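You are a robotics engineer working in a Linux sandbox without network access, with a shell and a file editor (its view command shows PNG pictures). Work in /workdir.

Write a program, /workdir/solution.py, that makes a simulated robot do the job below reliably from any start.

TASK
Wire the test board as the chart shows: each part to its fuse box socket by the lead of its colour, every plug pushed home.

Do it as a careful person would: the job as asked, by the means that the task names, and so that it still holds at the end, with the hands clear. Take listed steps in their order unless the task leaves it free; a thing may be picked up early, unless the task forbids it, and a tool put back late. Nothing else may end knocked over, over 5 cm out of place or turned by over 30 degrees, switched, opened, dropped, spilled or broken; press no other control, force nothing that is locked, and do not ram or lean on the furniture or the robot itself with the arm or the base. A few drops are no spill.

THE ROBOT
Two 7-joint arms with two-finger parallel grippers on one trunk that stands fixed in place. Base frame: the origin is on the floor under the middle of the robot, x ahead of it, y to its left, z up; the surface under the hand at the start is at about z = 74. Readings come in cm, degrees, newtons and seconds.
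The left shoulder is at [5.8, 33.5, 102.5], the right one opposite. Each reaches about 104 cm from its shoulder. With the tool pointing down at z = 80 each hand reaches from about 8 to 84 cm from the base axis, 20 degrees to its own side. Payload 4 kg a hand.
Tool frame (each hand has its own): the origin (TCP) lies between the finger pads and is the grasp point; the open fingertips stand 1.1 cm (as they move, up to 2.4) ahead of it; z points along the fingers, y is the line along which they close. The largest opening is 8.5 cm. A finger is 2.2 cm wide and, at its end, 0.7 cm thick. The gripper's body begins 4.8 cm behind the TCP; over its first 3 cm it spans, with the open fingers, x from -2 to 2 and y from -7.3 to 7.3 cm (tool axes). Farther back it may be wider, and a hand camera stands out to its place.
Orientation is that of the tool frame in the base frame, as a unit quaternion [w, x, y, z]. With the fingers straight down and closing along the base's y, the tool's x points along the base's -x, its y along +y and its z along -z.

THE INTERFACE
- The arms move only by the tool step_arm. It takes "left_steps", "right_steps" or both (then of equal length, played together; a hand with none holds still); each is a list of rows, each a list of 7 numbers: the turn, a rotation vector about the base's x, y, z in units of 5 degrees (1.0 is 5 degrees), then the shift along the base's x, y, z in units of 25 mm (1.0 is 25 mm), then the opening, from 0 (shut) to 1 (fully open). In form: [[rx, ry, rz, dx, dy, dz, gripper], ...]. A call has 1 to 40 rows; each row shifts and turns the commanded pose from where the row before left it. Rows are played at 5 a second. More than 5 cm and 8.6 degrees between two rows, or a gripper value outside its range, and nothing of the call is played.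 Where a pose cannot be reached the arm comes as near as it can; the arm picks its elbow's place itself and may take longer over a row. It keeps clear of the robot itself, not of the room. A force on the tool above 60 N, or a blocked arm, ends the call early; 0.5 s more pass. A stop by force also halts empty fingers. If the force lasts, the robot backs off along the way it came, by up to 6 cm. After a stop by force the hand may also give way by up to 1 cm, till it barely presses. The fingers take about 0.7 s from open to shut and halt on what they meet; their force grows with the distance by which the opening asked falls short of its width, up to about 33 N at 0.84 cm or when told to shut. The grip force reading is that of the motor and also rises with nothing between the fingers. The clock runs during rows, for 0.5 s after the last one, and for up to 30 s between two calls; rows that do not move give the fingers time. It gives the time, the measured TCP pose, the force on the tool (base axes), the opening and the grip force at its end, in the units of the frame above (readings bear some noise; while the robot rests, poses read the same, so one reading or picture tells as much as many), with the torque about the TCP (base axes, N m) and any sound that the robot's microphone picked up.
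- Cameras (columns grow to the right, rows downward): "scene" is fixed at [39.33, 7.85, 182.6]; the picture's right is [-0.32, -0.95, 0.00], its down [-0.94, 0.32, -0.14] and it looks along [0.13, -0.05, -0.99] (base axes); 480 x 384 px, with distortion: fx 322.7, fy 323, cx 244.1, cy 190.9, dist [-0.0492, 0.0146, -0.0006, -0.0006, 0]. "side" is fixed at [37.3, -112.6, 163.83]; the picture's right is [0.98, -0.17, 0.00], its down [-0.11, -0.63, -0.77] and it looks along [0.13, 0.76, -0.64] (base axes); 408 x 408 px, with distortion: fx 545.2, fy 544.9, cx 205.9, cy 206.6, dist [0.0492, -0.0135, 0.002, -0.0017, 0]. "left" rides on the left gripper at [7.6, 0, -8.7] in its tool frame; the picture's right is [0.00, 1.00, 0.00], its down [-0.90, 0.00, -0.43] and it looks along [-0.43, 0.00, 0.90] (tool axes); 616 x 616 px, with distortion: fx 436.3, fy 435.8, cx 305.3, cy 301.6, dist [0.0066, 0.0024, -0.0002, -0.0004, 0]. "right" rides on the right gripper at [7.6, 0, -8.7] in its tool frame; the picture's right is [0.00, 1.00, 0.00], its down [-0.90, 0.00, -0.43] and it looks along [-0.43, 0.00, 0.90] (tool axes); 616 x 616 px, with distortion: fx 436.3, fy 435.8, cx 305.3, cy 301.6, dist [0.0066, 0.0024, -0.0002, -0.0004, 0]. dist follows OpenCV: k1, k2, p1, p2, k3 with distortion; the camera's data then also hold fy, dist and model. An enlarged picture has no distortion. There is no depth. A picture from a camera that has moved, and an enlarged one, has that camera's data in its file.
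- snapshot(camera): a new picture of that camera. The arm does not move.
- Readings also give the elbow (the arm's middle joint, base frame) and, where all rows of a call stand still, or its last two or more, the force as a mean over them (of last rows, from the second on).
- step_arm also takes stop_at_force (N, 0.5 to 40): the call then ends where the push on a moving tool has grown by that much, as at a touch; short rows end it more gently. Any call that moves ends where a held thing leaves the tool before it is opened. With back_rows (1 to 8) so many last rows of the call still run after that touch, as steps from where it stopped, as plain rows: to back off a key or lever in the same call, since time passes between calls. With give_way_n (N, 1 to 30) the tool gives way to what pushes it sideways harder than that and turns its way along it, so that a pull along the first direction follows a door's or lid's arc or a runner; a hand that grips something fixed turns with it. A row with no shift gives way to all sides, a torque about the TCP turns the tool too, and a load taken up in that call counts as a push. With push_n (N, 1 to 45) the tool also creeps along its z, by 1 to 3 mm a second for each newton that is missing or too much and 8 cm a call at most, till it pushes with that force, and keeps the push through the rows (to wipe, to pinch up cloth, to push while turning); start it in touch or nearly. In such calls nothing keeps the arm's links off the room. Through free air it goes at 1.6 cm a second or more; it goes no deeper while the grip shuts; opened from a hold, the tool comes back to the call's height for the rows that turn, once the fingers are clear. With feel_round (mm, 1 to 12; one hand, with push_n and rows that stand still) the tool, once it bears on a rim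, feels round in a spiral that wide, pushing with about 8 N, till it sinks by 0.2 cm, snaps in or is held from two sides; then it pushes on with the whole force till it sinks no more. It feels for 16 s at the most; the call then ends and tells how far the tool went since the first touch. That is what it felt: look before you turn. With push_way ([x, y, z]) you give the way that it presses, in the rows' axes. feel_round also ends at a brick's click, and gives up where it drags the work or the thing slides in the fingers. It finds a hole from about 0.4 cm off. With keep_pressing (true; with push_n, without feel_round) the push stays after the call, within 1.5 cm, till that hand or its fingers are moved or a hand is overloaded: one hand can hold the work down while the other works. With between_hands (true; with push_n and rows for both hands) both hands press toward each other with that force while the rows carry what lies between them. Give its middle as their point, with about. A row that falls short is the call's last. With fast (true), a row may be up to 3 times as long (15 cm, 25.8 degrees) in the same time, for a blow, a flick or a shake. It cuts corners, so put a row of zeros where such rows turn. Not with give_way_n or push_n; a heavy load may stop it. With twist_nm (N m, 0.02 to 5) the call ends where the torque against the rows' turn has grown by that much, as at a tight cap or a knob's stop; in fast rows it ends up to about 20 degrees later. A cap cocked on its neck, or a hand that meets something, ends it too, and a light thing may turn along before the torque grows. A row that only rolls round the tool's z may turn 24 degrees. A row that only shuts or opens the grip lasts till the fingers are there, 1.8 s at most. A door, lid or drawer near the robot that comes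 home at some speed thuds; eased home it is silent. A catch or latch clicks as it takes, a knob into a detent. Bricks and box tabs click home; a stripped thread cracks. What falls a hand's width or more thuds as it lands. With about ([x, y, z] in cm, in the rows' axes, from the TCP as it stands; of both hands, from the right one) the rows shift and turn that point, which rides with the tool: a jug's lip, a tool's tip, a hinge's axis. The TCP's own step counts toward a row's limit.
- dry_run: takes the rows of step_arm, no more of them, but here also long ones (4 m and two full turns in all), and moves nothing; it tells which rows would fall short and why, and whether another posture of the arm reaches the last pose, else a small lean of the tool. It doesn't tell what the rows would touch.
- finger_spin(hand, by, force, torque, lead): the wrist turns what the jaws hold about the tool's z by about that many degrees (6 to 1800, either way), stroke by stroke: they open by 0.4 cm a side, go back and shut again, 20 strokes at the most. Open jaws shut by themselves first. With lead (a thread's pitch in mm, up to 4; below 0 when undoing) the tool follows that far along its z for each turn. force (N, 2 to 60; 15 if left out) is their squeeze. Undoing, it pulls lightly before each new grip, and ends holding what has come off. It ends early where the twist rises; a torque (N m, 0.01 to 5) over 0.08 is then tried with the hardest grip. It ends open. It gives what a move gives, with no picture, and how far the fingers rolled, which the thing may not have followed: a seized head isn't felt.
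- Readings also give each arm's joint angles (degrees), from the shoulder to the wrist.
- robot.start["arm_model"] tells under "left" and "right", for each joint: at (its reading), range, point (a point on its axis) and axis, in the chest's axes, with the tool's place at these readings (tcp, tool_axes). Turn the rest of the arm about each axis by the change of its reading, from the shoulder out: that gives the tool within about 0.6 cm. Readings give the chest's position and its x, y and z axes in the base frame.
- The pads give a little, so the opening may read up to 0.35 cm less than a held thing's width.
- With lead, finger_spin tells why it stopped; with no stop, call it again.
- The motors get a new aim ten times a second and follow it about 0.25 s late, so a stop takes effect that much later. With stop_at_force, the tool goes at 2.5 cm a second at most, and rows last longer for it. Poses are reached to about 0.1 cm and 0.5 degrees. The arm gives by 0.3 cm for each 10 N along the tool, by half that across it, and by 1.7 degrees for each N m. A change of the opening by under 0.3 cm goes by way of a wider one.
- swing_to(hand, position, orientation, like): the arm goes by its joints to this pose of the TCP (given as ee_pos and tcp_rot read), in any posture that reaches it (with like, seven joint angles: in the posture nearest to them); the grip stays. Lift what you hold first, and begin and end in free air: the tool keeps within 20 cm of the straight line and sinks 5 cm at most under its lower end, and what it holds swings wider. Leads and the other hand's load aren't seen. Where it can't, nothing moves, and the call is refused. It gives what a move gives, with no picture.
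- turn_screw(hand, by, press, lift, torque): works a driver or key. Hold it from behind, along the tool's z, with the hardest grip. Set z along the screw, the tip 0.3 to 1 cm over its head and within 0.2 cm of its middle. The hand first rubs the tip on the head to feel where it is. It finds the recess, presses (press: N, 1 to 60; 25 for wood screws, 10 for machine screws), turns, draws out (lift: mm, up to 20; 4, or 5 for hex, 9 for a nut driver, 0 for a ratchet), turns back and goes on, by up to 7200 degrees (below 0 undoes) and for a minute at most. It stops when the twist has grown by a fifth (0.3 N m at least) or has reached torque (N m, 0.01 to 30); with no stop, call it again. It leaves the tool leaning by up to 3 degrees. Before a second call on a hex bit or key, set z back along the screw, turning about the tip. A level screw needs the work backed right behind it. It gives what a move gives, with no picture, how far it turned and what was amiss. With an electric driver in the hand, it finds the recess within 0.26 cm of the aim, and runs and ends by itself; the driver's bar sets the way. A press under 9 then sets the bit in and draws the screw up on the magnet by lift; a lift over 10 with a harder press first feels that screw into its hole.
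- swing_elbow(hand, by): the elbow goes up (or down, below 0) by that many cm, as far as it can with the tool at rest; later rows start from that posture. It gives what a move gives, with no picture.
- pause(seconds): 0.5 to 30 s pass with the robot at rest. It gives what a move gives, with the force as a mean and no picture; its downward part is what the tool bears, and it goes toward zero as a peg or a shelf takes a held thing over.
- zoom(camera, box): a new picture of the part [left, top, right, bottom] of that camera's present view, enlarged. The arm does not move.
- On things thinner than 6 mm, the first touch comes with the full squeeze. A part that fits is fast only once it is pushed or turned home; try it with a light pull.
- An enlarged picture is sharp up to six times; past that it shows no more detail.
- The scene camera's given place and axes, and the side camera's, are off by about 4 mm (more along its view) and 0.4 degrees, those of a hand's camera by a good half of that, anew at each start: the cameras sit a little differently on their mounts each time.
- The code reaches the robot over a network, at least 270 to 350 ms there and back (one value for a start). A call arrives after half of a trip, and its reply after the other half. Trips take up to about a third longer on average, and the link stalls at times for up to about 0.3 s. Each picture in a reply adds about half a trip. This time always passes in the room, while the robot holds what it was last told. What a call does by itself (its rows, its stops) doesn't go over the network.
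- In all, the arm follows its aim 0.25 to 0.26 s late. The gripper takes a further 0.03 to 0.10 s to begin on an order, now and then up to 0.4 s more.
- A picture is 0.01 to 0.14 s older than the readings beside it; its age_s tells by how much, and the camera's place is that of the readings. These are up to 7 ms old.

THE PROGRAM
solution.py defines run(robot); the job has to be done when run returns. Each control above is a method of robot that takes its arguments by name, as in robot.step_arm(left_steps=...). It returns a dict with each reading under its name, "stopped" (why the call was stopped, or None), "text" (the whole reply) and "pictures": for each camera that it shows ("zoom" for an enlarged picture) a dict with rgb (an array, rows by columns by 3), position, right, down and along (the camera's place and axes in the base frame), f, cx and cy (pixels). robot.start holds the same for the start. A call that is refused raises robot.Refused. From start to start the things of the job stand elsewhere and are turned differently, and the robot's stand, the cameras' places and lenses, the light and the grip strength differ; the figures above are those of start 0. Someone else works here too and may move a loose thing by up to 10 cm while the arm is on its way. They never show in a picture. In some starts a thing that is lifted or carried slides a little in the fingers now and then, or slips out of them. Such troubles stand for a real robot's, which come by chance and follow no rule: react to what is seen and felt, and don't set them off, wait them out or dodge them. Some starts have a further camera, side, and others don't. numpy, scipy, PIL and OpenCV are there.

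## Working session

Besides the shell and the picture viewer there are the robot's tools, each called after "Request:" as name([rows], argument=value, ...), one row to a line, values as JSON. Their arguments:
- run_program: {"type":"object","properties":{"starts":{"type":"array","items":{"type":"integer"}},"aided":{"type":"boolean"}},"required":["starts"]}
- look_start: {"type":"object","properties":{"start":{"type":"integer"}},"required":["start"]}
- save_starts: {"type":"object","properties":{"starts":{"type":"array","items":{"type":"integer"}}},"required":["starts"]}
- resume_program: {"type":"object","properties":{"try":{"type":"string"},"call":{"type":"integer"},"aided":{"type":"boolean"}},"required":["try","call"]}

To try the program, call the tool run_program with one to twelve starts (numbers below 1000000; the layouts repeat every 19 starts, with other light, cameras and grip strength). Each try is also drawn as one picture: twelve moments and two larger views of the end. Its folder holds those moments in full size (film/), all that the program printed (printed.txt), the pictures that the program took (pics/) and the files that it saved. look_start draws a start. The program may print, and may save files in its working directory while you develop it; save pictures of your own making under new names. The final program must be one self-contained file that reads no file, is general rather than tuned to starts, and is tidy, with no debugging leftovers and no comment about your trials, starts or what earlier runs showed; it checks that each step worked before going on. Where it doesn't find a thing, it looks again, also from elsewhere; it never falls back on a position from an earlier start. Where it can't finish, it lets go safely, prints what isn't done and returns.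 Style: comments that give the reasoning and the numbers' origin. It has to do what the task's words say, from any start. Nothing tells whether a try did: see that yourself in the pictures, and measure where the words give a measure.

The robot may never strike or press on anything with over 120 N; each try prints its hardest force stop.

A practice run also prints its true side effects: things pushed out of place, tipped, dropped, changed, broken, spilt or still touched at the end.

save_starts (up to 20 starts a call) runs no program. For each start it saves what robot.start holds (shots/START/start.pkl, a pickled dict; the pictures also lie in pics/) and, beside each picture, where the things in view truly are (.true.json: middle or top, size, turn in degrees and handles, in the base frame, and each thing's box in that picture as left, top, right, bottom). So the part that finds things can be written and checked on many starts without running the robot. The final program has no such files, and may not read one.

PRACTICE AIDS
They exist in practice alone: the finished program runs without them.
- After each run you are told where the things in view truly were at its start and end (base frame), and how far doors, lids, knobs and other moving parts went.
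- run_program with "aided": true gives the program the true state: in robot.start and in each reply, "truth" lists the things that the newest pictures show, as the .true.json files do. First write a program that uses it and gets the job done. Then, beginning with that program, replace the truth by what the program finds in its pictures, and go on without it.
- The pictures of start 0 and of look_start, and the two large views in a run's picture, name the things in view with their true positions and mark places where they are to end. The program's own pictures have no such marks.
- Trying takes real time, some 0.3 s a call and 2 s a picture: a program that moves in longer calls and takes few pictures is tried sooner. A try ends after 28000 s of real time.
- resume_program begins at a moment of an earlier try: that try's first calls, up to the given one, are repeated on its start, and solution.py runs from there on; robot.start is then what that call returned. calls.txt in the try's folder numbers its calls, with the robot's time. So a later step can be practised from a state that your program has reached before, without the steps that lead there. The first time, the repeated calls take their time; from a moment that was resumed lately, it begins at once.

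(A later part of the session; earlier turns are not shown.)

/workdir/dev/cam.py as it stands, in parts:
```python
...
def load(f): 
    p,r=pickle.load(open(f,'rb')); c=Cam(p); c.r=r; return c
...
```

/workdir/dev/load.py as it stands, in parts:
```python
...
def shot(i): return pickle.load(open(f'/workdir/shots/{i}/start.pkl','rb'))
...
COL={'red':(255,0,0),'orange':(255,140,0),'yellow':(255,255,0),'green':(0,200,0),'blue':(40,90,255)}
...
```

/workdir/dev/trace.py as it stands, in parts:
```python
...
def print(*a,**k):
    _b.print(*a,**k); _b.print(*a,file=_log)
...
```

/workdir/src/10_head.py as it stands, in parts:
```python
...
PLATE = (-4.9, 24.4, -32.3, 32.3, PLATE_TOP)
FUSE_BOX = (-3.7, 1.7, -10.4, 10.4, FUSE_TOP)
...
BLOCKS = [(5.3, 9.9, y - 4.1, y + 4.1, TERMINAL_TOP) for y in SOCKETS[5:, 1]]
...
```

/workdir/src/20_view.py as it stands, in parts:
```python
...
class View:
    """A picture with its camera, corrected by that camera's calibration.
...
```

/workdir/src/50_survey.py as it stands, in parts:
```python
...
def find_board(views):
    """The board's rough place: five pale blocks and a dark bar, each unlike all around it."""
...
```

```bash
cd /workdir && cat src/80_job.py; cat dev/trace.py dev/e6.py dev/load.py dev/build.sh
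```

```text
# ---------------------------------------------------------------- the job

HIGH_LOOK, LOW_LOOK = 15.0, 6.0     # over a grip; the two views together tell a plug's height
CARRY = 14.0        # the lift at which the hand clears standing plugs and their cables
HOVER = 1.5         # of the pin over its socket


class Awkward(Failed):
    """A plug cannot be taken for plugging in where and how it lies."""


class Job:
    """Plugs the leads in one by one, and keeps track of what lies and stands where."""

    def __init__(self, rig, wiring):
        self.rig, self.board, self.wiring = rig, rig.board, wiring
        self.loose = {colour: [] for colour in wiring}      # where plugs were last seen lying
        self.hand = "right"     # the hand that is out; the other is parked

    def use(self, hand):
        self.rig.park(OTHER[hand])
        self.hand = hand

    def anchor(self, colour):
        """Where the cable leaves the lead's standing plug, or None."""
        for socket in self.wiring[colour]:
            if self.board.filled.get(socket) == colour:
                return self.board.sockets[socket] + UP * (BODY_LENGTH + BOOT_LENGTH)
        return None

    # -- finding

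    def overview(self, x, y):
        """A picture from above of about 50 by 30 cm round a point of the board's frame."""
        target = self.board.to_base([x, y, 0.0])
        if target[1] * SIDE[self.hand] < -14:
            self.use(OTHER[self.hand])
        inward = -30 * np.sign(target[1] - 33 * SIDE[self.hand])
        return self.rig.look_from(self.hand, target, [(38, 0, 5), (36, 0, -5), (34, 0, 20),
                                                      (34, -inward, 10), (34, -2 * inward, 25)])

    def scan(self, colours):
        """Look over the whole table in front of the parts for the loose plugs of these colours."""
        views = [self.overview(-12, y * SIDE[self.hand] if i == 0 else y * side)
                 for side in [SIDE[self.hand]] for i, y in enumerate((36, 11, -11, -36))]
        for colour in colours:
            self.loose[colour] = []
            for view in views:
                for plug in spot_plugs(view, colour, self.board):
                    if all(np.linalg.norm(plug.place - known.place) > 1.5 for known in self.loose[colour]):
                        self.loose[colour].append(plug)
        return LeadMap(views, self.board)

    def order(self, leads):
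        """Leads on top go first, or they would be carried along. Otherwise the
        long ones do, as the slack of short ones may come to lie over sockets."""
        def span(colour):
            return np.linalg.norm(np.subtract(*self.board.sockets[list(self.wiring[colour])]))

        above = {colour: leads.lying_on(colour) for colour in self.wiring}
        left = sorted(self.wiring, key=span, reverse=True)
        while left:
            colour = min(left, key=lambda c: len(above[c] & set(left)))
            left.remove(colour)
            yield colour

    # -- taking a plug

    def floor_at(self, plug):
        """The highest of what lies under a plug and under the fingertips beside it."""
        across = unit(np.cross(UP, plug.axis))
        return self.board.floor(plug.place + np.outer([-2.2, -1, 0, 1, 2.2], across)).max()

    def stops(self, colour, socket):
        """The points that a carried plug is to pass, and its final height over the socket.

        With one end plugged in, the other is drawn up over it, so that the
        slack hangs clear of the other plugs on the way across.
        """
        anchor = self.anchor(colour)
        if anchor is None:
            return [], CARRY - 3
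        span = np.linalg.norm((anchor - self.board.sockets[socket])[:2])
        return [anchor + UP * 21], float(np.clip(np.sqrt(max(TETHER ** 2 - span ** 2, 0)) - 2, 7, 20))

    def plan_carry(self, hand, start, held, colour, socket, options=None):
        """The way from a posture to over the socket, and the azimuth of the fingers there."""
        through, height = self.stops(colour, socket)
        options = entries(self.rig, hand, held, socket, height) if options is None else options
        for row in options[np.argsort(options[:, 1] + travel(start, options[:, 2:]))[:15]]:
            way = self.rig.route(hand, row[2:], through, start)
            if way is not None:
                return way, row[0]
        raise Failed("there is no clear way to the socket")

    def reach_for(self, plug, colour, socket):
        """Bring a hand high over the plug, in a posture from which it can go on to the socket."""
        rig = self.rig
        place, frame = slant_grip(plug, self.floor_at(plug))
        if hand_room(self.board, place, frame) < 0.7:
            raise Awkward("the hand has no room at the plug")
        held, choices = plug.held(place, frame), []
        for hand in HANDS:
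            arm = rig.arms[hand]
            q, cost = arm.postures(place + UP * CARRY, frame)
            options = entries(rig, hand, held, socket, self.stops(colour, socket)[1])
            if len(q) and len(options):
                cost = (cost + arm.strain(arm.settle(q, place, frame)) + 0.3 * (hand != self.hand)
                        + (options[:, 1] + travel(q[:, None], options[:, 2:])).min(1))
                choices += [(cost[i], hand, q[i], options) for i in np.argsort(cost)[:6] if np.isfinite(cost[i])]
        for cost, hand, q, options in sorted(choices, key=lambda choice: choice[0]):
            try:
                self.use(hand)
                if rig.room_along(hand, rig.arms[hand].settle(q[None], place, frame))[0] > -0.3:
                    self.plan_carry(hand, q, held, colour, socket, options)
                    note('reach', hand, cost, np.degrees(q).round())
                    return rig.go(hand, place + UP * HIGH_LOOK, frame, like=q)
            except Failed as trouble:
                note('reach:', trouble)
                continue
        raise Awkward("no arm can take the plug as it lies")

    def look_again(self, plug, colour):
        """A new picture, and the plug as it shows there; fails if it has gone or been turned."""
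        view = self.rig.look(self.hand)
        seen = spot_plugs(view, colour, self.board)
        now = min(seen, key=lambda p: np.linalg.norm(p.place - plug.place), default=None)
        self.loose[colour] = seen + [p for p in self.loose[colour] if p is not plug
                                     and all(np.linalg.norm(p.place - s.place) > 1.5 for s in seen)]
        if now is None or np.linalg.norm(now.place - plug.place) > 4 or now.axis @ plug.axis < 0.9:
            raise Failed("the plug is not where it was")
        return view, now

    def take(self, plug, colour, socket):
        """Grip a lying plug and lift it; returns its pose in the tool frame."""
        rig, board = self.rig, self.board
        self.reach_for(plug, colour, socket)
        hand = self.hand
        high, plug = self.look_again(plug, colour)
        place, frame = slant_grip(plug, self.floor_at(plug))
        rig.glide(hand, place + UP * LOW_LOOK, frame, opening=5.0)
        low, seen = self.look_again(plug, colour)
        floor = board.floor(seen.place)
        plug, agreement = fit_plug([high, low], colour, seen, floor)
        note('plug', plug.place, plug.axis, 'over floor %.2f agreement %.2f' % (plug.place[2] - floor, agreement))
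        if agreement < 0.6:
            raise Failed("the plug moved between two looks")
        if abs(plug.place[2] - floor - BODY_RADIUS) < 0.15 and abs(plug.axis[2]) < 0.08:
            plug = Plug([*plug.place[:2], floor + BODY_RADIUS], plug.axis * [1, 1, 0])     # it lies flat
        place, frame = slant_grip(plug, self.floor_at(plug))
        if abs(plug.axis[2]) > 0.2 or place[2] > slant_grip(plug, -np.inf)[0][2] + 0.15:
            raise Awkward("the plug does not lie flat")
        if hand_room(board, place, frame) < 0.7:
            raise Awkward("the hand has no room at the plug")
        if LeadMap([high, low], board).in_the_way(place, frame, AJAR, colour, BODY_RADIUS + 0.35) > 0.05:
            raise Awkward("a cable lies too close to the plug")
        rig.glide(hand, place + UP * 1.8, frame, opening=AJAR)
        if rig.step(hand, place, pace=0.45, stop_at_force=5) and rig.pose(hand)[0][2] > place[2] + 0.2:
            raise Awkward("the fingers met something beside the plug")
        rig.step(hand, opening=0, rest=1)
        self.loose[colour] = [p for p in self.loose[colour] if p is not seen]
        if not self.holding():
            raise Failed(f"the fingers shut to {rig.opening(hand):.2f} cm, not on a plug alone")
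        # Shutting centres the plug between the pads and leaves the rest of its pose alone.
        held = plug.held(*rig.pose(hand))
        note('held', held.tip, held.axis)
        rig.glide(hand, place + UP * CARRY, pace=2.0)
        return Plug(held.place * [1, 0, 1], held.axis * [1, 0, 1])

    def holding(self):
        return abs(self.rig.opening(self.hand) - 2 * BODY_RADIUS) < 0.15

    def check_hold(self, held, colour):
        rig, hand = self.rig, self.hand
        if not self.holding():
            raise Failed("the plug has left the fingers")
        picture = rig.robot.start["pictures"][hand]
        x, y, z = CAMERA_AXES @ (held.place + held.axis * 0.5 - CAMERA_AT)
        view = rig.enlarge(hand, np.array([x, y]) / z * picture["f"] + [picture["cx"], picture["cy"]], 240)
        v, agreement = fit_held(view, colour, held)
        note('in hand', v, agreement)
        return held

    # -- plugging in

    def push_home(self, held, socket, azimuth):
        rig, hand, mouth = self.rig, self.hand, self.board.sockets[socket]

        def tip():
            return held.carried(*rig.pose(hand)).tip - mouth

        rig.heard.clear()
        rig.glide(hand, *pin_down(held, mouth + UP * 0.35, azimuth))
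        note('tip', tip())
        reply = rig.call("step_arm", **{hand + "_steps": [[0.0] * 7] * 3}, push_n=14, push_way=[0, 0, -1], feel_round=4)
        rig.aim[hand] = rig.pose(hand)
        note('tip', tip(), reply['text'][-400:] if self.board.filled == {} else {k: v for k, v in reply.items() if not k.startswith(('left', 'right', 'chest', 'text', 'pic', 'truth'))})
        if "snap" not in rig.heard:
            raise Failed("the plug did not snap home")

    def release(self):
        """Open just enough to free the plug, and draw the fingers back along themselves."""
        rig, hand = self.rig, self.hand
        rig.step(hand, opening=AJAR, rest=1)
        rig.step(hand, rig.aim[hand][0] - 7 * rig.aim[hand][1][:, 2], pace=1.5)
        rig.step(hand, rig.aim[hand][0] + UP * 6, opening=FULL_OPEN)

    def plug_in(self, colour, socket):
        """One go at putting a loose plug of this colour into the socket."""
        rig, mouth = self.rig, self.board.sockets[socket]
        if not self.loose[colour]:
            self.scan([colour])
        if not self.loose[colour]:
            raise Failed("no loose plug is in view")
        # The farther end goes first: the nearer one can then stay where it lies.
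        plug = max(self.loose[colour], key=lambda p: np.linalg.norm(p.place - mouth))
        held = self.check_hold(self.take(plug, colour, socket), colour)
        hand = self.hand
        way, azimuth = self.plan_carry(hand, rig.joints(hand), held, colour, socket)
        note('azimuth', np.degrees(azimuth))
        rig.follow(hand, way, pin_down(held, mouth + UP * (self.stops(colour, socket)[1] - PIN_LENGTH), azimuth))
        rig.glide(hand, *pin_down(held, mouth + UP * HOVER, azimuth), pace=2.0)
        held = self.check_hold(held, colour)
        self.push_home(held, socket, azimuth)
        self.board.filled[socket] = colour
        self.release()

    def wire(self, colour):
        for socket in self.wiring[colour]:
            for attempt in range(4):
                if socket in self.board.filled:
                    break
                checkpoint(self, colour, socket)
                try:
                    self.plug_in(colour, socket)
                except Failed as trouble:
                    print(f"{colour} lead: {trouble}")
                    if 'not where' not in str(trouble):
                        raise




# dev only: log of calls
import pickle as _pickle, time as _time, builtins as _b
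_call=Rig.call
_log=open('trace.txt','a',buffering=1)
def print(*a,**k):
    _b.print(*a,**k); _b.print(*a,file=_log)
def note(*a):
    _b.print('   ',*a,file=_log)
np.set_printoptions(precision=2, suppress=True, linewidth=200)
def _logged(self,name,**kw):
    try: r=_call(self,name,**kw)
    except Exception as e:
        note('   REFUSED',name,e); raise
    self.ncall=getattr(self,'ncall',0)+1
    h=kw.get('hand') or next((k[:-6] for k in kw if k.endswith('_steps')),None)
    s=''
    if name=='pause': s=f"L {r.get('left_mean force')} R {r.get('right_mean force')}"
    if h: s=f"{h[0].upper()} {r[h+'_ee_pos']} J {np.round(r[h+'_joint angles']).astype(int).tolist()} w {r[h+'_grip_width']} F {r.get(h+'_mean force',r[h+'_ft_force'])}"
    if name=='swing_to': s+=' dJ %.0f'%np.abs(np.array(kw['like'])-r[h+'_joint angles']).max()
    if name in('snapshot','zoom'):
        self.npic=getattr(self,'npic',0)+1
        if r.get('truth'): self.truth=r['truth']
        _pickle.dump(dict(cam=kw['camera'],state={k:v for k,v in self.state.items() if k not in('pictures','text','arm_model')},pic=list(r['pictures'].values())[0],truth=r.get('truth')),open(f'p{self.ncall:03d}.pkl','wb'))
    note(f"   #{self.ncall} t={self.state['t']} {name[:5]} {kw.get('camera','')} {s} {(r.get('stopped') or '')[:70]} {r.get('heard','')} {' '.join(k for k in r if 'reach' in k)}")
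    return r
Rig.call=_logged
def checkpoint(job,*what):
    rig=job.rig; robot=rig.robot; rig.robot=None
    def plain(o):
        if isinstance(o,(Plug,Board,Arm,Rig,Job)): return ('@'+type(o).__name__,plain(o.__dict__))
        if isinstance(o,dict): return {k:plain(v) for k,v in o.items()}
        if isinstance(o,list): return [plain(v) for v in o]
        return o
    st=rig.state; rig.state={k:v for k,v in st.items() if k not in('pictures',)}
    _pickle.dump((plain(job),dict(robot.start),what),open(f'ck{rig.ncall:03d}.pkl','wb')); rig.robot=robot; rig.state=st
    note('== checkpoint',rig.ncall,*what)
def restore(robot,path):
    def build(o):
        if isinstance(o,tuple) and len(o)==2 and isinstance(o[0],str) and o[0][:1]=='@':
            c=globals()[o[0][1:]]; x=c.__new__(c); x.__dict__=build(o[1]); return x
        if isinstance(o,dict): return {k:build(v) for k,v in o.items()}
        if isinstance(o,list): return [build(v) for v in o]
        return o
    j,start,what=_pickle.load(open(path,'rb')); job=build(j); job.board=job.rig.board
    job.rig.state={**job.rig.state,**robot.start}; robot.start=start; job.rig.robot=robot
    return job,what
def run(robot):
    rig=Rig(robot)
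    job=Job(rig,survey(rig))
    try:
        order=list(job.order(job.scan(job.wiring))); print(order)
        for colour in order:
            job.wire(colour)
            v=rig.look('scene'); rig.enlarge('scene',v.project(rig.board.to_base([-3,0,0])),210)
    except Failed as e: print('END',e)
    print(rig.board.filled)
import glob,pickle,json,time
for _f in sorted(glob.glob('/workdir/src/*.py')): exec(compile(open(_f).read(),_f,'exec'))
np.set_printoptions(precision=2, suppress=True, linewidth=160)
def shot(i): return pickle.load(open(f'/workdir/shots/{i}/start.pkl','rb'))
def pic(path):
    d=json.load(open(path[:-4]+'.json')); d['rgb']=cv2.imread(path)[...,::-1].copy(); return d
class Fake:
    class Refused(Exception): pass
    def __init__(s,start): s.start=start; s.st=dict(start); s.arms={h:Arm(start,h) for h in HANDS}; s.n=0
    def swing_to(s,hand,position,orientation,like):
        s.n+=1; s.st.update({hand+'_ee_pos':position,hand+'_tcp_rot':orientation,hand+'_joint angles':like,'stopped':None}); print('   swing',hand,np.array(position),np.round(like)); return dict(s.st)
def loadp(path,fix=None,gains=None,hide=True):
    d=pickle.load(open(path,'rb')); cam=d['cam']
    v=View(d['pic'],(fix or {}).get(cam,np.zeros(9)),(gains or {}).get(cam,np.ones(3))); v.cam=cam; v.truth=d.get('truth'); v.state=st=d['state']
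    if cam in HANDS:
        w,x,y,z=st[cam+'_tcp_rot']; v.read=np.array(st[cam+'_ee_pos']),Rotation.from_quat([x,y,z,w]).as_matrix(); place,frame=v.tool
        if hide:
            f,r=gripper_solids(min(st[cam+'_grip_width'],FULL_OPEN)); v.hide([s@frame.T+place for s in f+r[:5]])
    return v
def note(*a): print('   ',*a)

def calib(run,b):
    fs=sorted(glob.glob(f'/workdir/runs/{run}/p*.pkl')); vs=[loadp(f) for f in fs[1:9]]; b=Board(*b); fix={}
    shifts={h:np.mean([v.tool[0]-v.read[0] for v in vs if v.cam==h],0) for h in HANDS}
    for reach in (1.5,.4):
        vs=[loadp(f,fix) for f in fs[1:9]]
        b,fix,miss=adjust(b,[(v.cam,v.picture,find_sockets(v,b,reach)) for v in vs],shifts)
    gains={h:grey_gains([v for v in vs if v.cam==h],b) for h in HANDS}
    print(run,b.origin,'yaw %.2f miss %.2f'%(np.degrees(b.yaw),miss))
    return b,fix,gains,fs
COL={'red':(255,0,0),'orange':(255,140,0),'yellow':(255,255,0),'green':(0,200,0),'blue':(40,90,255)}
def show_map(m):
    img=np.zeros(m.points.shape[:2]+(3,),np.uint8)
    for c,k in m.masks.items(): img[k]=COL[c]
    return img[::-1,::-1]
#!/bin/bash
# usage: build.sh [extra dev files...]
cd /workdir; cat src/*.py "$@" > solution.py; python3 -m py_compile solution.py
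```

```bash
cd /workdir && sed -n '/#3[0-9] /,$p' runs/010_start0/trace.txt | cut -c1-420 | head -120
```

```text
       #30 t=77.1 snaps right    
       #31 t=84.0 swing  R [35.5, -55.42, 114.15] J [-91, 23, -80, 79, 21, 96, 146] w 8.52 F [-0.8, 0.1, 0.7] dJ 1   
       #32 t=85.2 swing  R [34.01, -56.02, 114.0] J [-95, 22, -82, 81, 22, 95, 146] w 8.52 F [-0.9, 0.8, 0.3] dJ 0   
       #33 t=89.1 swing  L [52.46, 30.97, 101.96] J [-28, 45, -67, 70, 35, 98, 148] w 8.55 F [-0.2, 0.8, 0.2] dJ 0   
       #34 t=89.1 snaps left    
['blue', 'yellow', 'green', 'red', 'orange']
    == checkpoint 34 blue 1
    reach left 0.7162225686445558 [  11.   47.  -33.   97. -121.  -92.   23.]
       #35 t=99.3 swing  L [75.55, -3.68, 108.41] J [-7, 45, -48, 84, -40, -3, 73] w 8.55 F [0.6, -0.4, -0.1] dJ 9   
       #36 t=104.9 swing  L [48.41, 32.0, 91.47] J [11, 46, -32, 97, -122, -92, 25] w 8.55 F [0.3, -0.5, -0.7] dJ 2   
       #37 t=104.9 snaps left    
       #38 t=107.2 step_  L [48.67, 31.9, 82.41] J [14, 57, -28, 97, -118, -88, 16] w 5.06 F [0.6, 0.3, 1.0]   
       #39 t=107.2 snaps left    
    plug [48.55 33.36 74.7 ] [ 0.03  1.   -0.03] over floor 0.67 agreement 1.05
       #40 t=109.6 step_  L [48.61, 31.76, 78.18] J [16, 63, -26, 95, -116, -86, 12] w 2.64 F [0.9, -0.2, 0.5]   
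       #41 t=111.2 step_  L [48.46, 31.8, 76.38] J [17, 65, -25, 95, -116, -85, 11] w 2.64 F [0.3, -0.4, 0.0]   
       #42 t=112.8 step_  L [48.47, 31.79, 76.4] J [17, 65, -25, 95, -116, -85, 11] w 1.3 F [-0.07, -0.07, -0.09]   
    held [0.78 0.03 4.12] [0.57 0.   0.82]
       #43 t=115.1 step_  L [48.54, 31.87, 90.4] J [14, 49, -29, 95, -122, -94, 23] w 1.3 F [-0.5, 0.3, -0.2]   
       #44 t=115.1 zoom left    
    in hand [ 0.08 -0.01  0.01  0.   -0.  ] 0.8290382180972181
    azimuth -74.9716973389729
       #45 t=117.9 swing  L [54.18, 18.24, 90.96] J [0, 43, -50, 91, -126, -73, 22] w 1.3 F [0.4, 0.2, 0.5] dJ 1   
       #46 t=119.8 swing  L [59.0, 6.53, 91.3] J [-14, 54, -70, 86, -128, -56, 20] w 1.3 F [0.3, 0.4, -0.4] dJ 0   
       #47 t=121.3 swing  L [61.44, 0.64, 91.52] J [-17, 64, -76, 83, -129, -47, 20] w 1.3 F [0.0, 0.3, -0.6] dJ 0   
       #48 t=123.2 step_  L [61.39, 0.56, 83.0] J [-16, 70, -70, 87, -123, -38, 18] w 1.3 F [0.7, -0.2, -0.6]   
       #49 t=123.2 zoom left    
    in hand [-0.  0.  0.  0.  0.] 0.8239369717191863
       #50 t=124.7 step_  L [61.46, 0.69, 81.89] J [-16, 71, -69, 87, -122, -37, 18] w 1.3 F [0.1, -0.4, 0.5]   
    tip [-0.    0.01  0.44]
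       #51 t=128.5 step_  L [61.43, 0.72, 80.52] J [-17, 72, -68, 88, -121, -34, 18] w 1.3 F [-0.94, 1.18, 6.31] stopped in row 3 (left hand): it sank and bears again, or is held from snap 
    tip [ 0.02 -0.06 -0.88] ight_elbow: [3.66, -48.13, 141.83]
left joints allow a turn about the tool's z of: [160.0, -230.0]
the left tool went since the first touch: [-0.01, 0.04, -0.68]
chest position: [-0.01, -0.0, 102.49]
chest axes: [[1.0, 0.0, 0.0], [0.0, 1.0, 0.0], [0.0, 0.0, 1.0]]
heard: snap
stopped in row 3 (left hand): it sank and bears again, or is held from two sides; the commanded pose is now the measured one
       #52 t=130.0 step_  L [61.43, 0.72, 80.52] J [-17, 72, -68, 88, -121, -34, 18] w 2.58 F [0.01, 0.22, 0.36]   
       #53 t=131.8 step_  L [60.31, 4.8, 86.07] J [-24, 68, -74, 92, -125, -39, 21] w 2.58 F [-0.2, -0.7, 0.5]   
       #54 t=133.1 step_  L [60.26, 4.75, 92.19] J [-24, 64, -79, 89, -129, -45, 22] w 8.54 F [-0.3, -0.2, -0.5]   
    == checkpoint 54 blue 5
    reach left 1.231163954820456 [ -31.   72.  -82.  107. -134.  -31. -143.]
       #55 t=142.6 swing  L [47.28, 0.63, 91.44] J [-31, 72, -84, 107, -134, -32, -143] w 8.54 F [0.4, 0.1, -0.5] dJ 1   
       #56 t=142.6 snaps left    
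blue lead: the plug is not where it was
    == checkpoint 56 blue 5
       #57 t=149.8 swing  L [34.0, 56.0, 114.03] J [-95, 26, -88, 81, -154, -97, -39] w 8.54 F [0.4, 0.4, -0.5] dJ 1   
    reach right 2.4188821741409616 [ -6.  64. -46.  67. -10.  79. 112.]
       #58 t=154.8 swing  R [47.32, -0.54, 91.43] J [-6, 63, -47, 67, -9, 80, 111] w 8.52 F [0.5, 0.1, 0.0] dJ 1   
       #59 t=154.8 snaps right    
       #60 t=156.9 step_  R [47.2, -0.41, 82.4] J [-5, 71, -45, 69, -6, 72, 116] w 5.04 F [0.6, -0.3, -0.5]   
       #61 t=156.9 snaps right    
    plug [46.24  0.55 74.74] [-0.7   0.71 -0.04] over floor 0.72 agreement 1.06
       #62 t=159.2 step_  R [47.26, -0.45, 78.25] J [-5, 76, -44, 67, -6, 72, 118] w 2.65 F [0.4, 0.4, 0.7]   
       #63 t=160.8 step_  R [47.35, -0.57, 76.35] J [-5, 78, -44, 66, -5, 71, 119] w 2.65 F [0.3, -0.3, -0.1]   
       #64 t=162.5 step_  R [47.34, -0.57, 76.38] J [-5, 78, -44, 66, -5, 71, 119] w 1.28 F [0.24, 0.02, 0.16]   
    held [0.81 0.03 4.1 ] [0.58 0.   0.82]
       #65 t=164.7 step_  R [47.26, -0.62, 90.39] J [-6, 65, -47, 67, -10, 80, 112] w 1.28 F [0.0, 0.1, -0.8]   
       #66 t=164.7 zoom right    
    in hand [ 0.08 -0.01 -0.02  0.01 -0.01] 0.8057595869698084
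    azimuth 45.02830266102709
       #67 t=167.9 swing  R [59.8, -0.91, 100.53] J [-5, 51, -60, 62, 22, 70, 128] w 1.28 F [0.6, 0.5, -0.1] dJ 1   
       #68 t=169.3 swing  R [62.26, 0.07, 101.56] J [-4, 51, -62, 61, 30, 68, 132] w 1.28 F [0.1, 0.0, 0.2] dJ 1   
       #69 t=172.6 swing  R [69.3, 18.8, 90.63] J [17, 69, -67, 53, 73, 53, 155] w 1.28 F [0.2, 0.4, -0.3] dJ 4   
       #70 t=174.5 step_  R [69.28, 18.87, 82.29] J [17, 74, -61, 58, 78, 44, 149] w 1.28 F [-0.6, -0.7, -0.3]   
       #71 t=174.5 zoom right    
    in hand [-0.  0. -0.  0.  0.] 0.8070526332201019
       #72 t=176.1 step_  R [69.27, 18.84, 81.25] J [17, 75, -62, 58, 80, 43, 148] w 1.28 F [0.3, -0.6, 0.3]   
    tip [0.   0.06 0.42]
       #73 t=179.7 step_  R [69.26, 18.81, 79.92] J [17, 75, -59, 60, 82, 40, 144] w 1.28 F [-0.42, -1.26, 6.0] stopped in row 3 (right hand): it sank and bears again, or is held fro snap 
    tip [ 0.05  0.06 -0.88] {'stopped': 'stopped in row 3 (right hand): it sank and bears again, or is held from two sides; the commanded pose is now the measured one', 't': 179.7, 'the right tool went since the first touch': [-0.05, -0.02, -0.71], 'heard': 'snap', 'stopped in row 3 (right hand)': 'it sank and bears again, or is held from two sides; the commanded pose is now the measured one'}
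       #74 t=181.2 step_  R [69.26, 18.81, 79.91] J [17, 75, -59, 60, 82, 40, 144] w 2.64 F [-0.2, 0.21, 0.09]   
       #75 t=183.0 step_  R [66.28, 15.81, 85.49] J [12, 67, -60, 71, 81, 41, 139] w 2.64 F [0.1, -1.1, 1.0]   
       #76 t=184.8 step_  R [66.21, 15.96, 91.58] J [12, 64, -64, 68, 76, 47, 145] w 8.54 F [0.3, 0.1, 0.4]   
       #77 t=184.8 snaps scene    
       #78 t=184.8 zoom scene    
    == checkpoint 78 yellow 2
    reach right 2.684565980394032 [ 16.  74. -69.  65.  46.  29.  26.]
       #79 t=192.8 swing  R [52.84, 31.71, 91.43] J [16, 72, -68, 65, 42, 29, 28] w 8.54 F [0.4, 0.7, -0.2] dJ 3   
       #80 t=192.8 snaps right    
       #81 t=195.1 step_  R [52.94, 31.62, 82.36] J [15, 81, -66, 67, 44, 20, 32] w 4.97 F [-0.3, 0.5, -0.1]   
       #82 t=195.1 snaps right    
    plug [52.96 33.11 74.67] [ 0.02  1.   -0.03] over floor 0.65 agreement 1.07
       #83 t=197.4 step_  R [52.97, 31.63, 78.15] J [15, 86, -65, 67, 45, 17, 35] w 2.6 F [0.3, -0.5, 0.0]   
       #84 t=199.0 step_  R [52.89, 31.61, 76.42] J [15, 87, -65, 66, 46, 16, 36] w 2.6 F [0.1, 0.3, -0.4]   
       #85 t=200.6 step_  R [52.89, 31.61, 76.43] J [15, 87, -65, 66, 46, 16, 36] w 1.29 F [-0.21, -0.12, 0.18]   
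    held [0.71 0.04 4.08] [0.57 0.   0.82]
       #86 t=202.9 step_  R [52.94, 31.54, 90.28] J [14, 75, -69, 67, 43, 25, 30] w 1.29 F [-0.2, 0.5, -0.4]   
       #87 t=202.9 zoom right    
    in hand [-0.  0. -0.  0.  0.] 0.8331677703869586
    azimuth 30.02830266102709
       REFUSED swing_to it found no way there; nothing moved
yellow lead: a swing was refused: it found no way there; nothing moved
END a swing was refused: it found no way there; nothing moved
{1: 'blue', 5: 'blue'}
```

View /workdir/runs/010_start0/film.png

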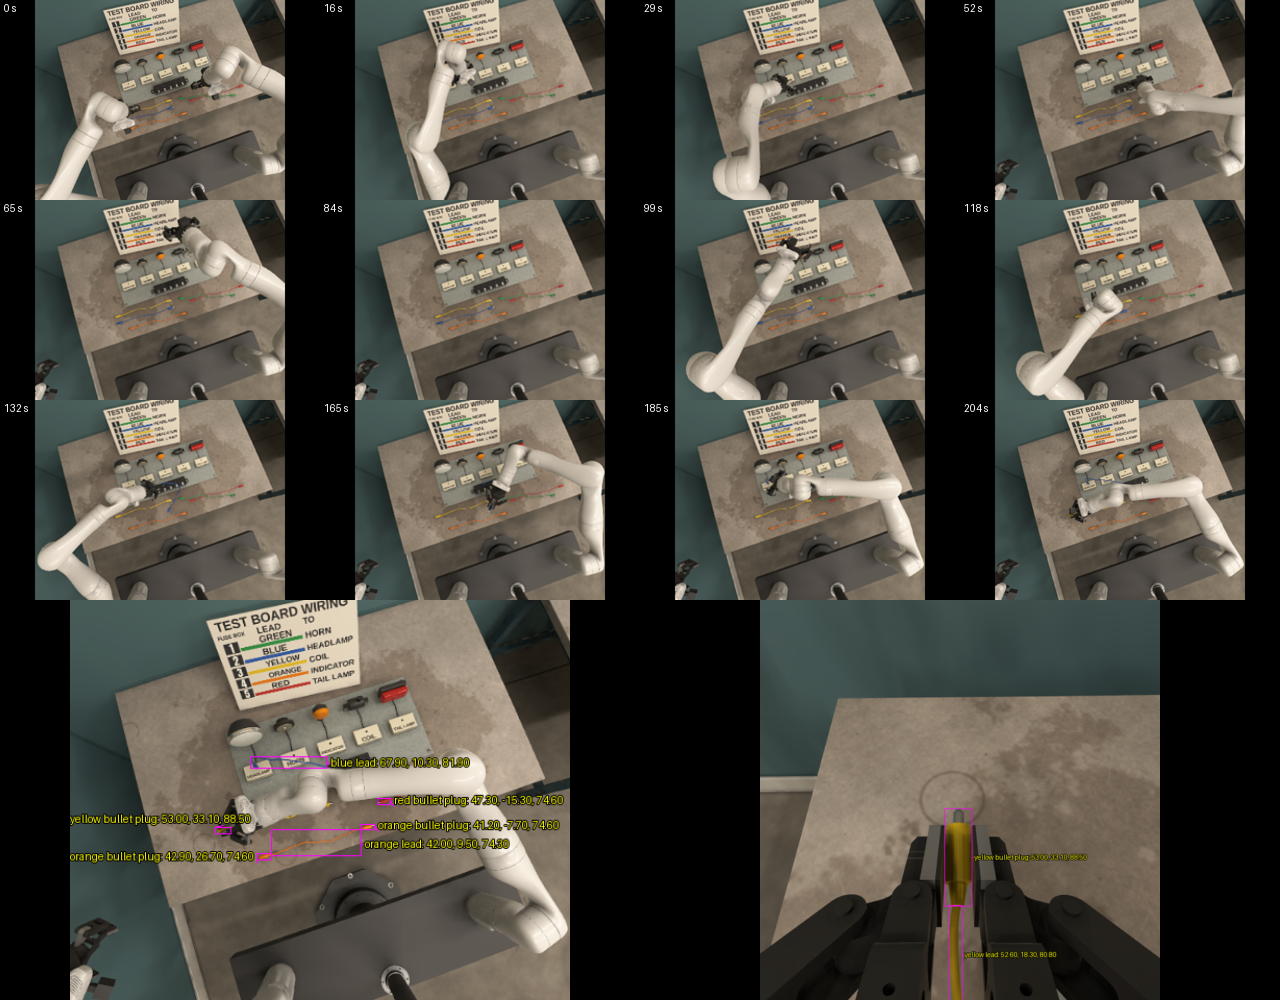

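```bash
cd /workdir && for s in 1 3; do echo == $s; sed -n '/^\[/,$p' runs/010_start$s/trace.txt | cut -c1-220 | head -60; done; cat runs/010_start0/calls.txt | tail -5 | cut -c1-400
```

```text
== 1
['blue', 'red', 'yellow', 'green', 'orange']
    == checkpoint 40 blue 1
    reach left 0.5037919972107515 [   4.   42.  -37.  111. -119.  -88.   18.]
       #41 t=117.8 swing  L [70.19, 2.41, 104.12] J [-15, 41, -51, 98, -45, -7, 69] w 8.53 F [-1.2, 0.2, 0.1] dJ 7   
       #42 t=122.8 swing  L [43.74, 36.83, 91.45] J [5, 40, -35, 111, -120, -87, 19] w 8.53 F [-0.9, -0.5, -0.2] dJ 2   
       #43 t=122.8 snaps left    
       #44 t=125.4 step_  L [43.71, 36.77, 82.44] J [10, 54, -30, 112, -114, -83, 8] w 5.0 F [0.3, 0.1, 0.3]   
       #45 t=125.4 snaps left    
    plug [43.89 38.24 74.85] [ 0.06  1.   -0.02] over floor 0.80 agreement 1.04
       #46 t=127.9 step_  L [43.88, 36.72, 78.29] J [12, 59, -28, 110, -111, -81, 4] w 2.65 F [0.2, 0.7, 0.1]   
       #47 t=129.5 step_  L [43.85, 36.76, 76.53] J [12, 62, -27, 110, -110, -80, 2] w 2.65 F [-1.0, -0.7, 0.1]   
       #48 t=131.3 step_  L [43.85, 36.76, 76.53] J [12, 62, -27, 110, -110, -80, 2] w 1.28 F [0.17, 0.01, -0.03]   
    held [ 0.8  -0.06  4.03] [ 0.57 -0.    0.82]
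       #49 t=133.6 step_  L [43.87, 36.8, 90.56] J [8, 43, -33, 110, -119, -88, 17] w 1.28 F [0.0, 0.3, -0.3]   
       #50 t=133.6 zoom left    
    in hand [-0. -0.  0. -0. -0.] 0.8172283098521271
    azimuth -74.9738412238963
       #51 t=136.5 swing  L [49.35, 23.14, 90.98] J [-8, 37, -55, 105, -124, -68, 17] w 1.28 F [0.3, 0.1, 0.8] dJ 2   
       #52 t=138.4 swing  L [54.2, 11.47, 91.32] J [-24, 50, -74, 99, -126, -52, 17] w 1.28 F [0.1, 0.2, 0.6] dJ 1   
       #53 t=140.0 swing  L [56.5, 5.65, 91.52] J [-27, 62, -79, 96, -128, -44, 17] w 1.28 F [0.2, -0.5, 1.0] dJ 1   
       #54 t=141.9 step_  L [56.47, 5.56, 82.97] J [-25, 67, -70, 100, -120, -34, 14] w 1.28 F [-0.6, 0.7, 0.4]   
       #55 t=141.9 zoom left    
    in hand [-0.  0.  0.  0.  0.] 0.8079371456668517
       #56 t=143.7 step_  L [56.32, 5.67, 81.88] J [-24, 68, -69, 100, -118, -32, 13] w 1.28 F [-0.1, 0.4, 1.2]   
    tip [-0.16  0.03  0.49]
       #57 t=147.6 step_  L [56.42, 5.83, 80.48] J [-25, 69, -67, 102, -116, -28, 13] w 1.28 F [-0.39, 1.38, 6.83] stopped in row 3 (left hand): it sank and bears again, or is held from snap 
    tip [-0.02  0.07 -0.86] ]
right_elbow: [3.89, -48.3, 141.94]
left joints allow a turn about the tool's z of: [170.0, -230.0]
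the left tool went since the first touch: [-0.03, 0.13, -0.71]
chest position: [0.01, 0.0, 102.47]
chest axes: [[1.0, 0.0, 0.0], [0.0, 1.0, 0.0], [0.0, 0.0, 1.0]]
heard: snap
stopped in row 3 (left hand): it sank and bears again, or is held from two sides; the commanded pose is now the measured one
       #58 t=149.1 step_  L [56.41, 5.83, 80.48] J [-25, 69, -67, 102, -116, -28, 13] w 2.67 F [-0.3, 0.19, 0.23]   
       #59 t=151.1 step_  L [55.32, 9.93, 86.15] J [-34, 66, -76, 104, -122, -36, 18] w 2.67 F [0.2, 0.5, -1.0]   
       #60 t=152.9 step_  L [55.26, 10.01, 92.13] J [-35, 62, -82, 101, -128, -43, 20] w 8.5 F [-0.6, 0.0, 0.3]   
    == checkpoint 60 blue 5
    reach left 1.3868037783926883 [-40.  71. -84. 118.  44.  30.  41.]
       #61 t=161.4 swing  L [44.97, 1.07, 99.24] J [-40, 69, -84, 115, 15, 19, 39] w 8.5 F [-0.1, 0.0, 0.4] dJ 1   
       #62 t=163.8 swing  L [41.78, 5.57, 91.48] J [-40, 69, -84, 117, 40, 30, 43] w 8.5 F [-0.5, -0.3, 0.5] dJ 2   
       #63 t=163.8 snaps left    
blue lead: the plug is not where it was
    == checkpoint 63 blue 5
       #64 t=171.2 swing  L [33.97, 56.02, 113.93] J [-95, 22, -82, 81, 22, 96, 145] w 8.5 F [0.8, 0.0, -0.3] dJ 0   
    reach right 2.662591321577497 [ -7.  61. -58.  93. -10.  45.  99.]
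       #65 t=176.1 swing  R [38.28, 8.89, 91.4] J [-7, 61, -58, 92, -10, 46, 98] w 8.52 F [0.2, 0.0, -0.4] dJ 0   
       #66 t=176.1 snaps right    
       #67 t=178.5 step_  R [38.26, 8.97, 82.49] J [-6, 69, -54, 94, -6, 38, 102] w 5.06 F [-0.3, -0.3, 0.0]   
       #68 t=178.5 snaps right    
    plug [37.45 10.3  74.73] [-0.53  0.85 -0.02] over floor 0.69 agreement 1.06
blue lead: a cable lies too close to the plug
END a cable lies too close to the plug
{1: 'blue'}
== 3
['red', 'yellow', 'blue', 'green', 'orange']
    == checkpoint 36 red 4
       #37 t=101.5 swing  L [33.98, 55.94, 113.99] J [-94, 22, -81, 81, 22, 95, 146] w 8.53 F [-0.1, -1.3, -0.4] dJ 1   
    reach right 1.0189923755053003 [  12.   45.  -23.   97. -127.  -89.   24.]
       #38 t=103.9 swing  R [35.59, -53.49, 123.56] J [-122, -1, -87, 73, 3, 94, 131] w 8.53 F [-0.7, 0.2, -0.1] dJ 0   
       #39 t=106.8 swing  R [36.4, -52.16, 125.28] J [-119, 40, -102, 79, -7, 86, 122] w 8.53 F [-0.3, -0.1, 0.2] dJ 1   
       #40 t=109.5 swing  R [39.16, -47.81, 126.29] J [-113, 56, -89, 98, -39, 73, 96] w 8.53 F [-0.1, 0.7, 0.0] dJ 1   
       #41 t=114.5 swing  R [39.59, -47.18, 125.9] J [-66, -35, -22, 113, -28, 43, 89] w 8.53 F [0.0, 0.0, -0.9] dJ 4   
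       REFUSED swing_to it found no way there; nothing moved
       #42 t=120.8 swing  R [66.39, -47.95, 113.89] J [-18, 18, -28, 102, -91, -47, 45] w 8.53 F [-0.1, 0.3, -0.3] dJ 1   
       #43 t=124.2 swing  R [46.59, -35.73, 91.49] J [7, 46, -32, 97, -124, -94, 21] w 8.53 F [-1.0, 0.3, 0.1] dJ 2   
       #44 t=124.2 snaps right    
       #45 t=126.4 step_  R [46.62, -35.57, 82.46] J [10, 56, -28, 98, -121, -87, 13] w 5.04 F [0.2, -0.2, 0.8]   
       #46 t=126.4 snaps right    
    plug [ 46.5  -37.1   74.62] [-0.11 -0.99 -0.04] over floor 0.54 agreement 0.98
       #47 t=128.8 step_  R [46.6, -35.52, 78.33] J [11, 62, -26, 96, -119, -87, 10] w 2.64 F [0.5, -0.1, -0.3]   
       #48 t=130.5 step_  R [46.74, -35.56, 76.54] J [11, 65, -26, 95, -118, -86, 9] w 2.64 F [0.6, -1.0, 0.5]   
       #49 t=132.2 step_  R [46.74, -35.55, 76.58] J [11, 65, -26, 95, -118, -86, 9] w 1.29 F [-0.04, 0.12, 0.03]   
    held [0.66 0.06 4.19] [ 0.57 -0.    0.82]
       #50 t=134.5 step_  R [46.74, -35.69, 90.43] J [9, 49, -30, 96, -124, -95, 20] w 1.29 F [-0.3, 0.4, 1.1]   
       #51 t=134.5 zoom right    
    in hand [-0.  0. -0.  0. -0.] 0.7967295658453097
    azimuth 90.11080205460459
       #52 t=137.3 swing  R [51.19, -22.21, 91.01] J [-7, 42, -52, 92, -132, -76, 31] w 1.29 F [-0.9, -0.7, 0.2] dJ 1   
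       #53 t=139.2 swing  R [55.04, -10.61, 91.35] J [-20, 54, -71, 87, -138, -61, 39] w 1.29 F [0.0, 0.2, -0.9] dJ 0   
       #54 t=140.7 swing  R [56.92, -4.82, 91.61] J [-23, 64, -77, 85, -142, -53, 44] w 1.29 F [-0.2, 1.0, -0.6] dJ 0   
       #55 t=142.6 step_  R [56.84, -4.81, 82.92] J [-22, 70, -71, 89, -136, -44, 44] w 1.29 F [0.5, 0.8, -0.4]   
       #56 t=142.6 zoom right    
    in hand [-0.  0.  0.  0.  0.] 0.8300257126469627
       #57 t=144.3 step_  R [56.88, -4.81, 81.74] J [-22, 71, -70, 89, -135, -43, 44] w 1.29 F [0.0, 0.4, -0.6]   
    tip [-0.05  0.06  0.25]
       #58 t=148.3 step_  R [56.92, -4.95, 80.51] J [-23, 74, -71, 90, -134, -42, 46] w 1.29 F [-1.07, -1.2, 6.83] stopped in row 3 (right hand): it sank and bears again, or is held fro snap 
    tip [-0.02  0.06 -0.9 ] t_elbow: [42.48, -49.86, 114.38]
right joints allow a turn about the tool's z of: [250.0, -140.0]
the right tool went since the first touch: [0.01, -0.1, -0.69]
chest position: [0.01, -0.01, 102.49]
chest axes: [[1.0, 0.0, 0.0], [0.0, 1.0, 0.0], [0.0, 0.0, 1.0]]
heard: snap
stopped in row 3 (right hand): it sank and bears again, or is held from two sides; the commanded pose is now the measured one
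       #59 t=149.9 step_  R [56.92, -4.95, 80.51] J [-23, 74, -71, 90, -134, -42, 46] w 2.54 F [0.07, 0.39, 0.35]   
       #60 t=151.9 step_  R [57.05, -9.23, 86.06] J [-30, 71, -76, 89, -138, -49, 49] w 2.54 F [-0.1, -0.7, 0.4]   
       #61 t=153.8 step_  R [57.02, -9.41, 92.03] J [-30, 66, -81, 87, -141, -55, 48] w 8.51 F [-0.8, 0.5, 0.0]   
    == checkpoint 61 red 9
red lead: the hand has no room at the plug
END the hand has no room at the plug
{4: 'red'}
83 197.4 s step_arm
84 199.0 s step_arm
85 200.6 s step_arm
86 202.9 s step_arm
87 203.2 s zoom
```

```bash
cd /workdir && cat > v/lay.py <<'EOF'
exec(open('dev/load.py').read())
import glob
for s in range(19):
    t=json.load(open(glob.glob(f'shots/{s}/pics/*scene.true.json')[0]))
    if s==0: print(json.dumps(t)[:1500])
    break
EOF
python3 v/lay.py; ls shots/0 shots/0/pics
```

```text
{"time_s": 0.0, "things": [{"name": "blue lead", "centre": [47.8, 16.3, 74.3], "corners": [[47.3, 1.2, 74.6], [47.3, 1.2, 74.6], [48.5, 31.4, 74.6], [48.5, 31.4, 74.6]], "top_z": 74.6, "box": [184, 209, 254, 229]}, {"name": "blue bullet plug", "centre": [48.5, 33.4, 74.6], "size": [1.3, 1.3, 4.6], "yaw": 177.0, "tilt": 90, "foot_top_z": [73.9, 75.4]}, {"name": "blue bullet plug", "centre": [47.2, -0.9, 74.6], "size": [1.3, 1.3, 4.6], "yaw": -2.0, "tilt": 90, "foot_top_z": [73.9, 75.4], "box": [254, 204, 267, 210]}, {"name": "green lead", "centre": [46.7, -25.8, 74.4], "corners": [[42.4, -40.3, 74.6], [42.4, -40.3, 74.6], [50.4, -11.2, 74.6], [50.4, -11.2, 74.6]], "top_z": 74.6, "box": [287, 182, 374, 189]}, {"name": "green bullet plug", "centre": [51.0, -9.2, 74.6], "size": [1.3, 1.3, 4.6], "yaw": -15.0, "tilt": 90, "foot_top_z": [73.9, 75.4], "box": [274, 187, 287, 191]}, {"name": "green bullet plug", "centre": [41.9, -42.3, 74.6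], "size": [1.3, 1.3, 4.6], "yaw": 164.0, "tilt": 90, "foot_top_z": [73.9, 75.4], "box": [374, 181, 387, 185]}, {"name": "orange lead", "centre": [42.0, 9.5, 74.3], "corners": [[41.3, -5.6, 74.6], [41.3, -5.6, 74.6], [42.8, 24.6, 74.6], [42.8, 24.6, 74.6]], "top_z": 74.6, "box": [193, 220, 279, 245]}, {"name": "orange bullet plug", "centre": [42.9, 26.7, 74.6], "size": [1.3, 1.3, 4.6], "yaw": 176.0, "tilt": 90, "foot_top_z": [73.9, 75.4], "box": [183, 243, 193, 249]}, {"name": "orange bullet plug", "centre": [41.2, -7.7, 74.6], "size": [1.3, 1.3, 4.6
shots/0:
pics
start.pkl

shots/0/pics:
000_left.json
000_left.png
000_left.true.json
000_right.json
000_right.png
000_right.true.json
000_scene.json
000_scene.png
000_scene.true.json
000_side.json
000_side.png
000_side.true.json
```

```bash
cd /workdir && cat > v/lay.py <<'EOF'
exec(open('dev/load.py').read())
import glob
ims=[]
for s in range(19):
    things={}
    for f in glob.glob(f'shots/{s}/pics/*.true.json'):
        for t in json.load(open(f))['things']: things[(t['name'],tuple(t['centre']))]=t
    st=shot(s)
    views=[View(p) for p in st['pictures'].values()]
    b=find_board(views)
    o=np.array([round((b.origin[0]-1.87)/5)*5+1.87, round(b.origin[1]/5)*5])
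    S=3.6
    img=np.full((int(48*S),int(116*S),3),60,np.uint8)
    def px(x,y): return int((58-y)*S),int((16-x)*S)
    for bx in [PLATE,FUSE_BOX]+BLOCKS: cv2.rectangle(img,px(bx[0],bx[2]),px(bx[1],bx[3]),(160,160,160),1)
    for (n,c),t in things.items():
        col=COL.get(n.split()[0])
        if col is None: continue
        if 'plug' in n:
            a=np.radians(t['yaw']); d=np.array([np.sin(a),-np.cos(a)]); p=np.array(c[:2])-o
            cv2.line(img,px(*(p-2.2*d)),px(*(p+2.2*d)),col,3)
        else:
            cs=np.array(t['corners'])[:,:2]-o
            cv2.polylines(img,[np.array([px(*k) for k in cs])],True,col,1)
    cv2.putText(img,f'{s} o={o[0]:.0f},{o[1]:.0f}',(2,12),0,0.4,(255,255,255))
    ims.append(img)
ims.append(ims[0]*0); ims.append(ims[0]*0)
cv2.imwrite('v/lay.png',np.vstack([np.hstack(ims[i:i+3]) for i in range(0,21,3)])[...,::-1])
EOF
python3 v/lay.py
```

```text
(no output)
```

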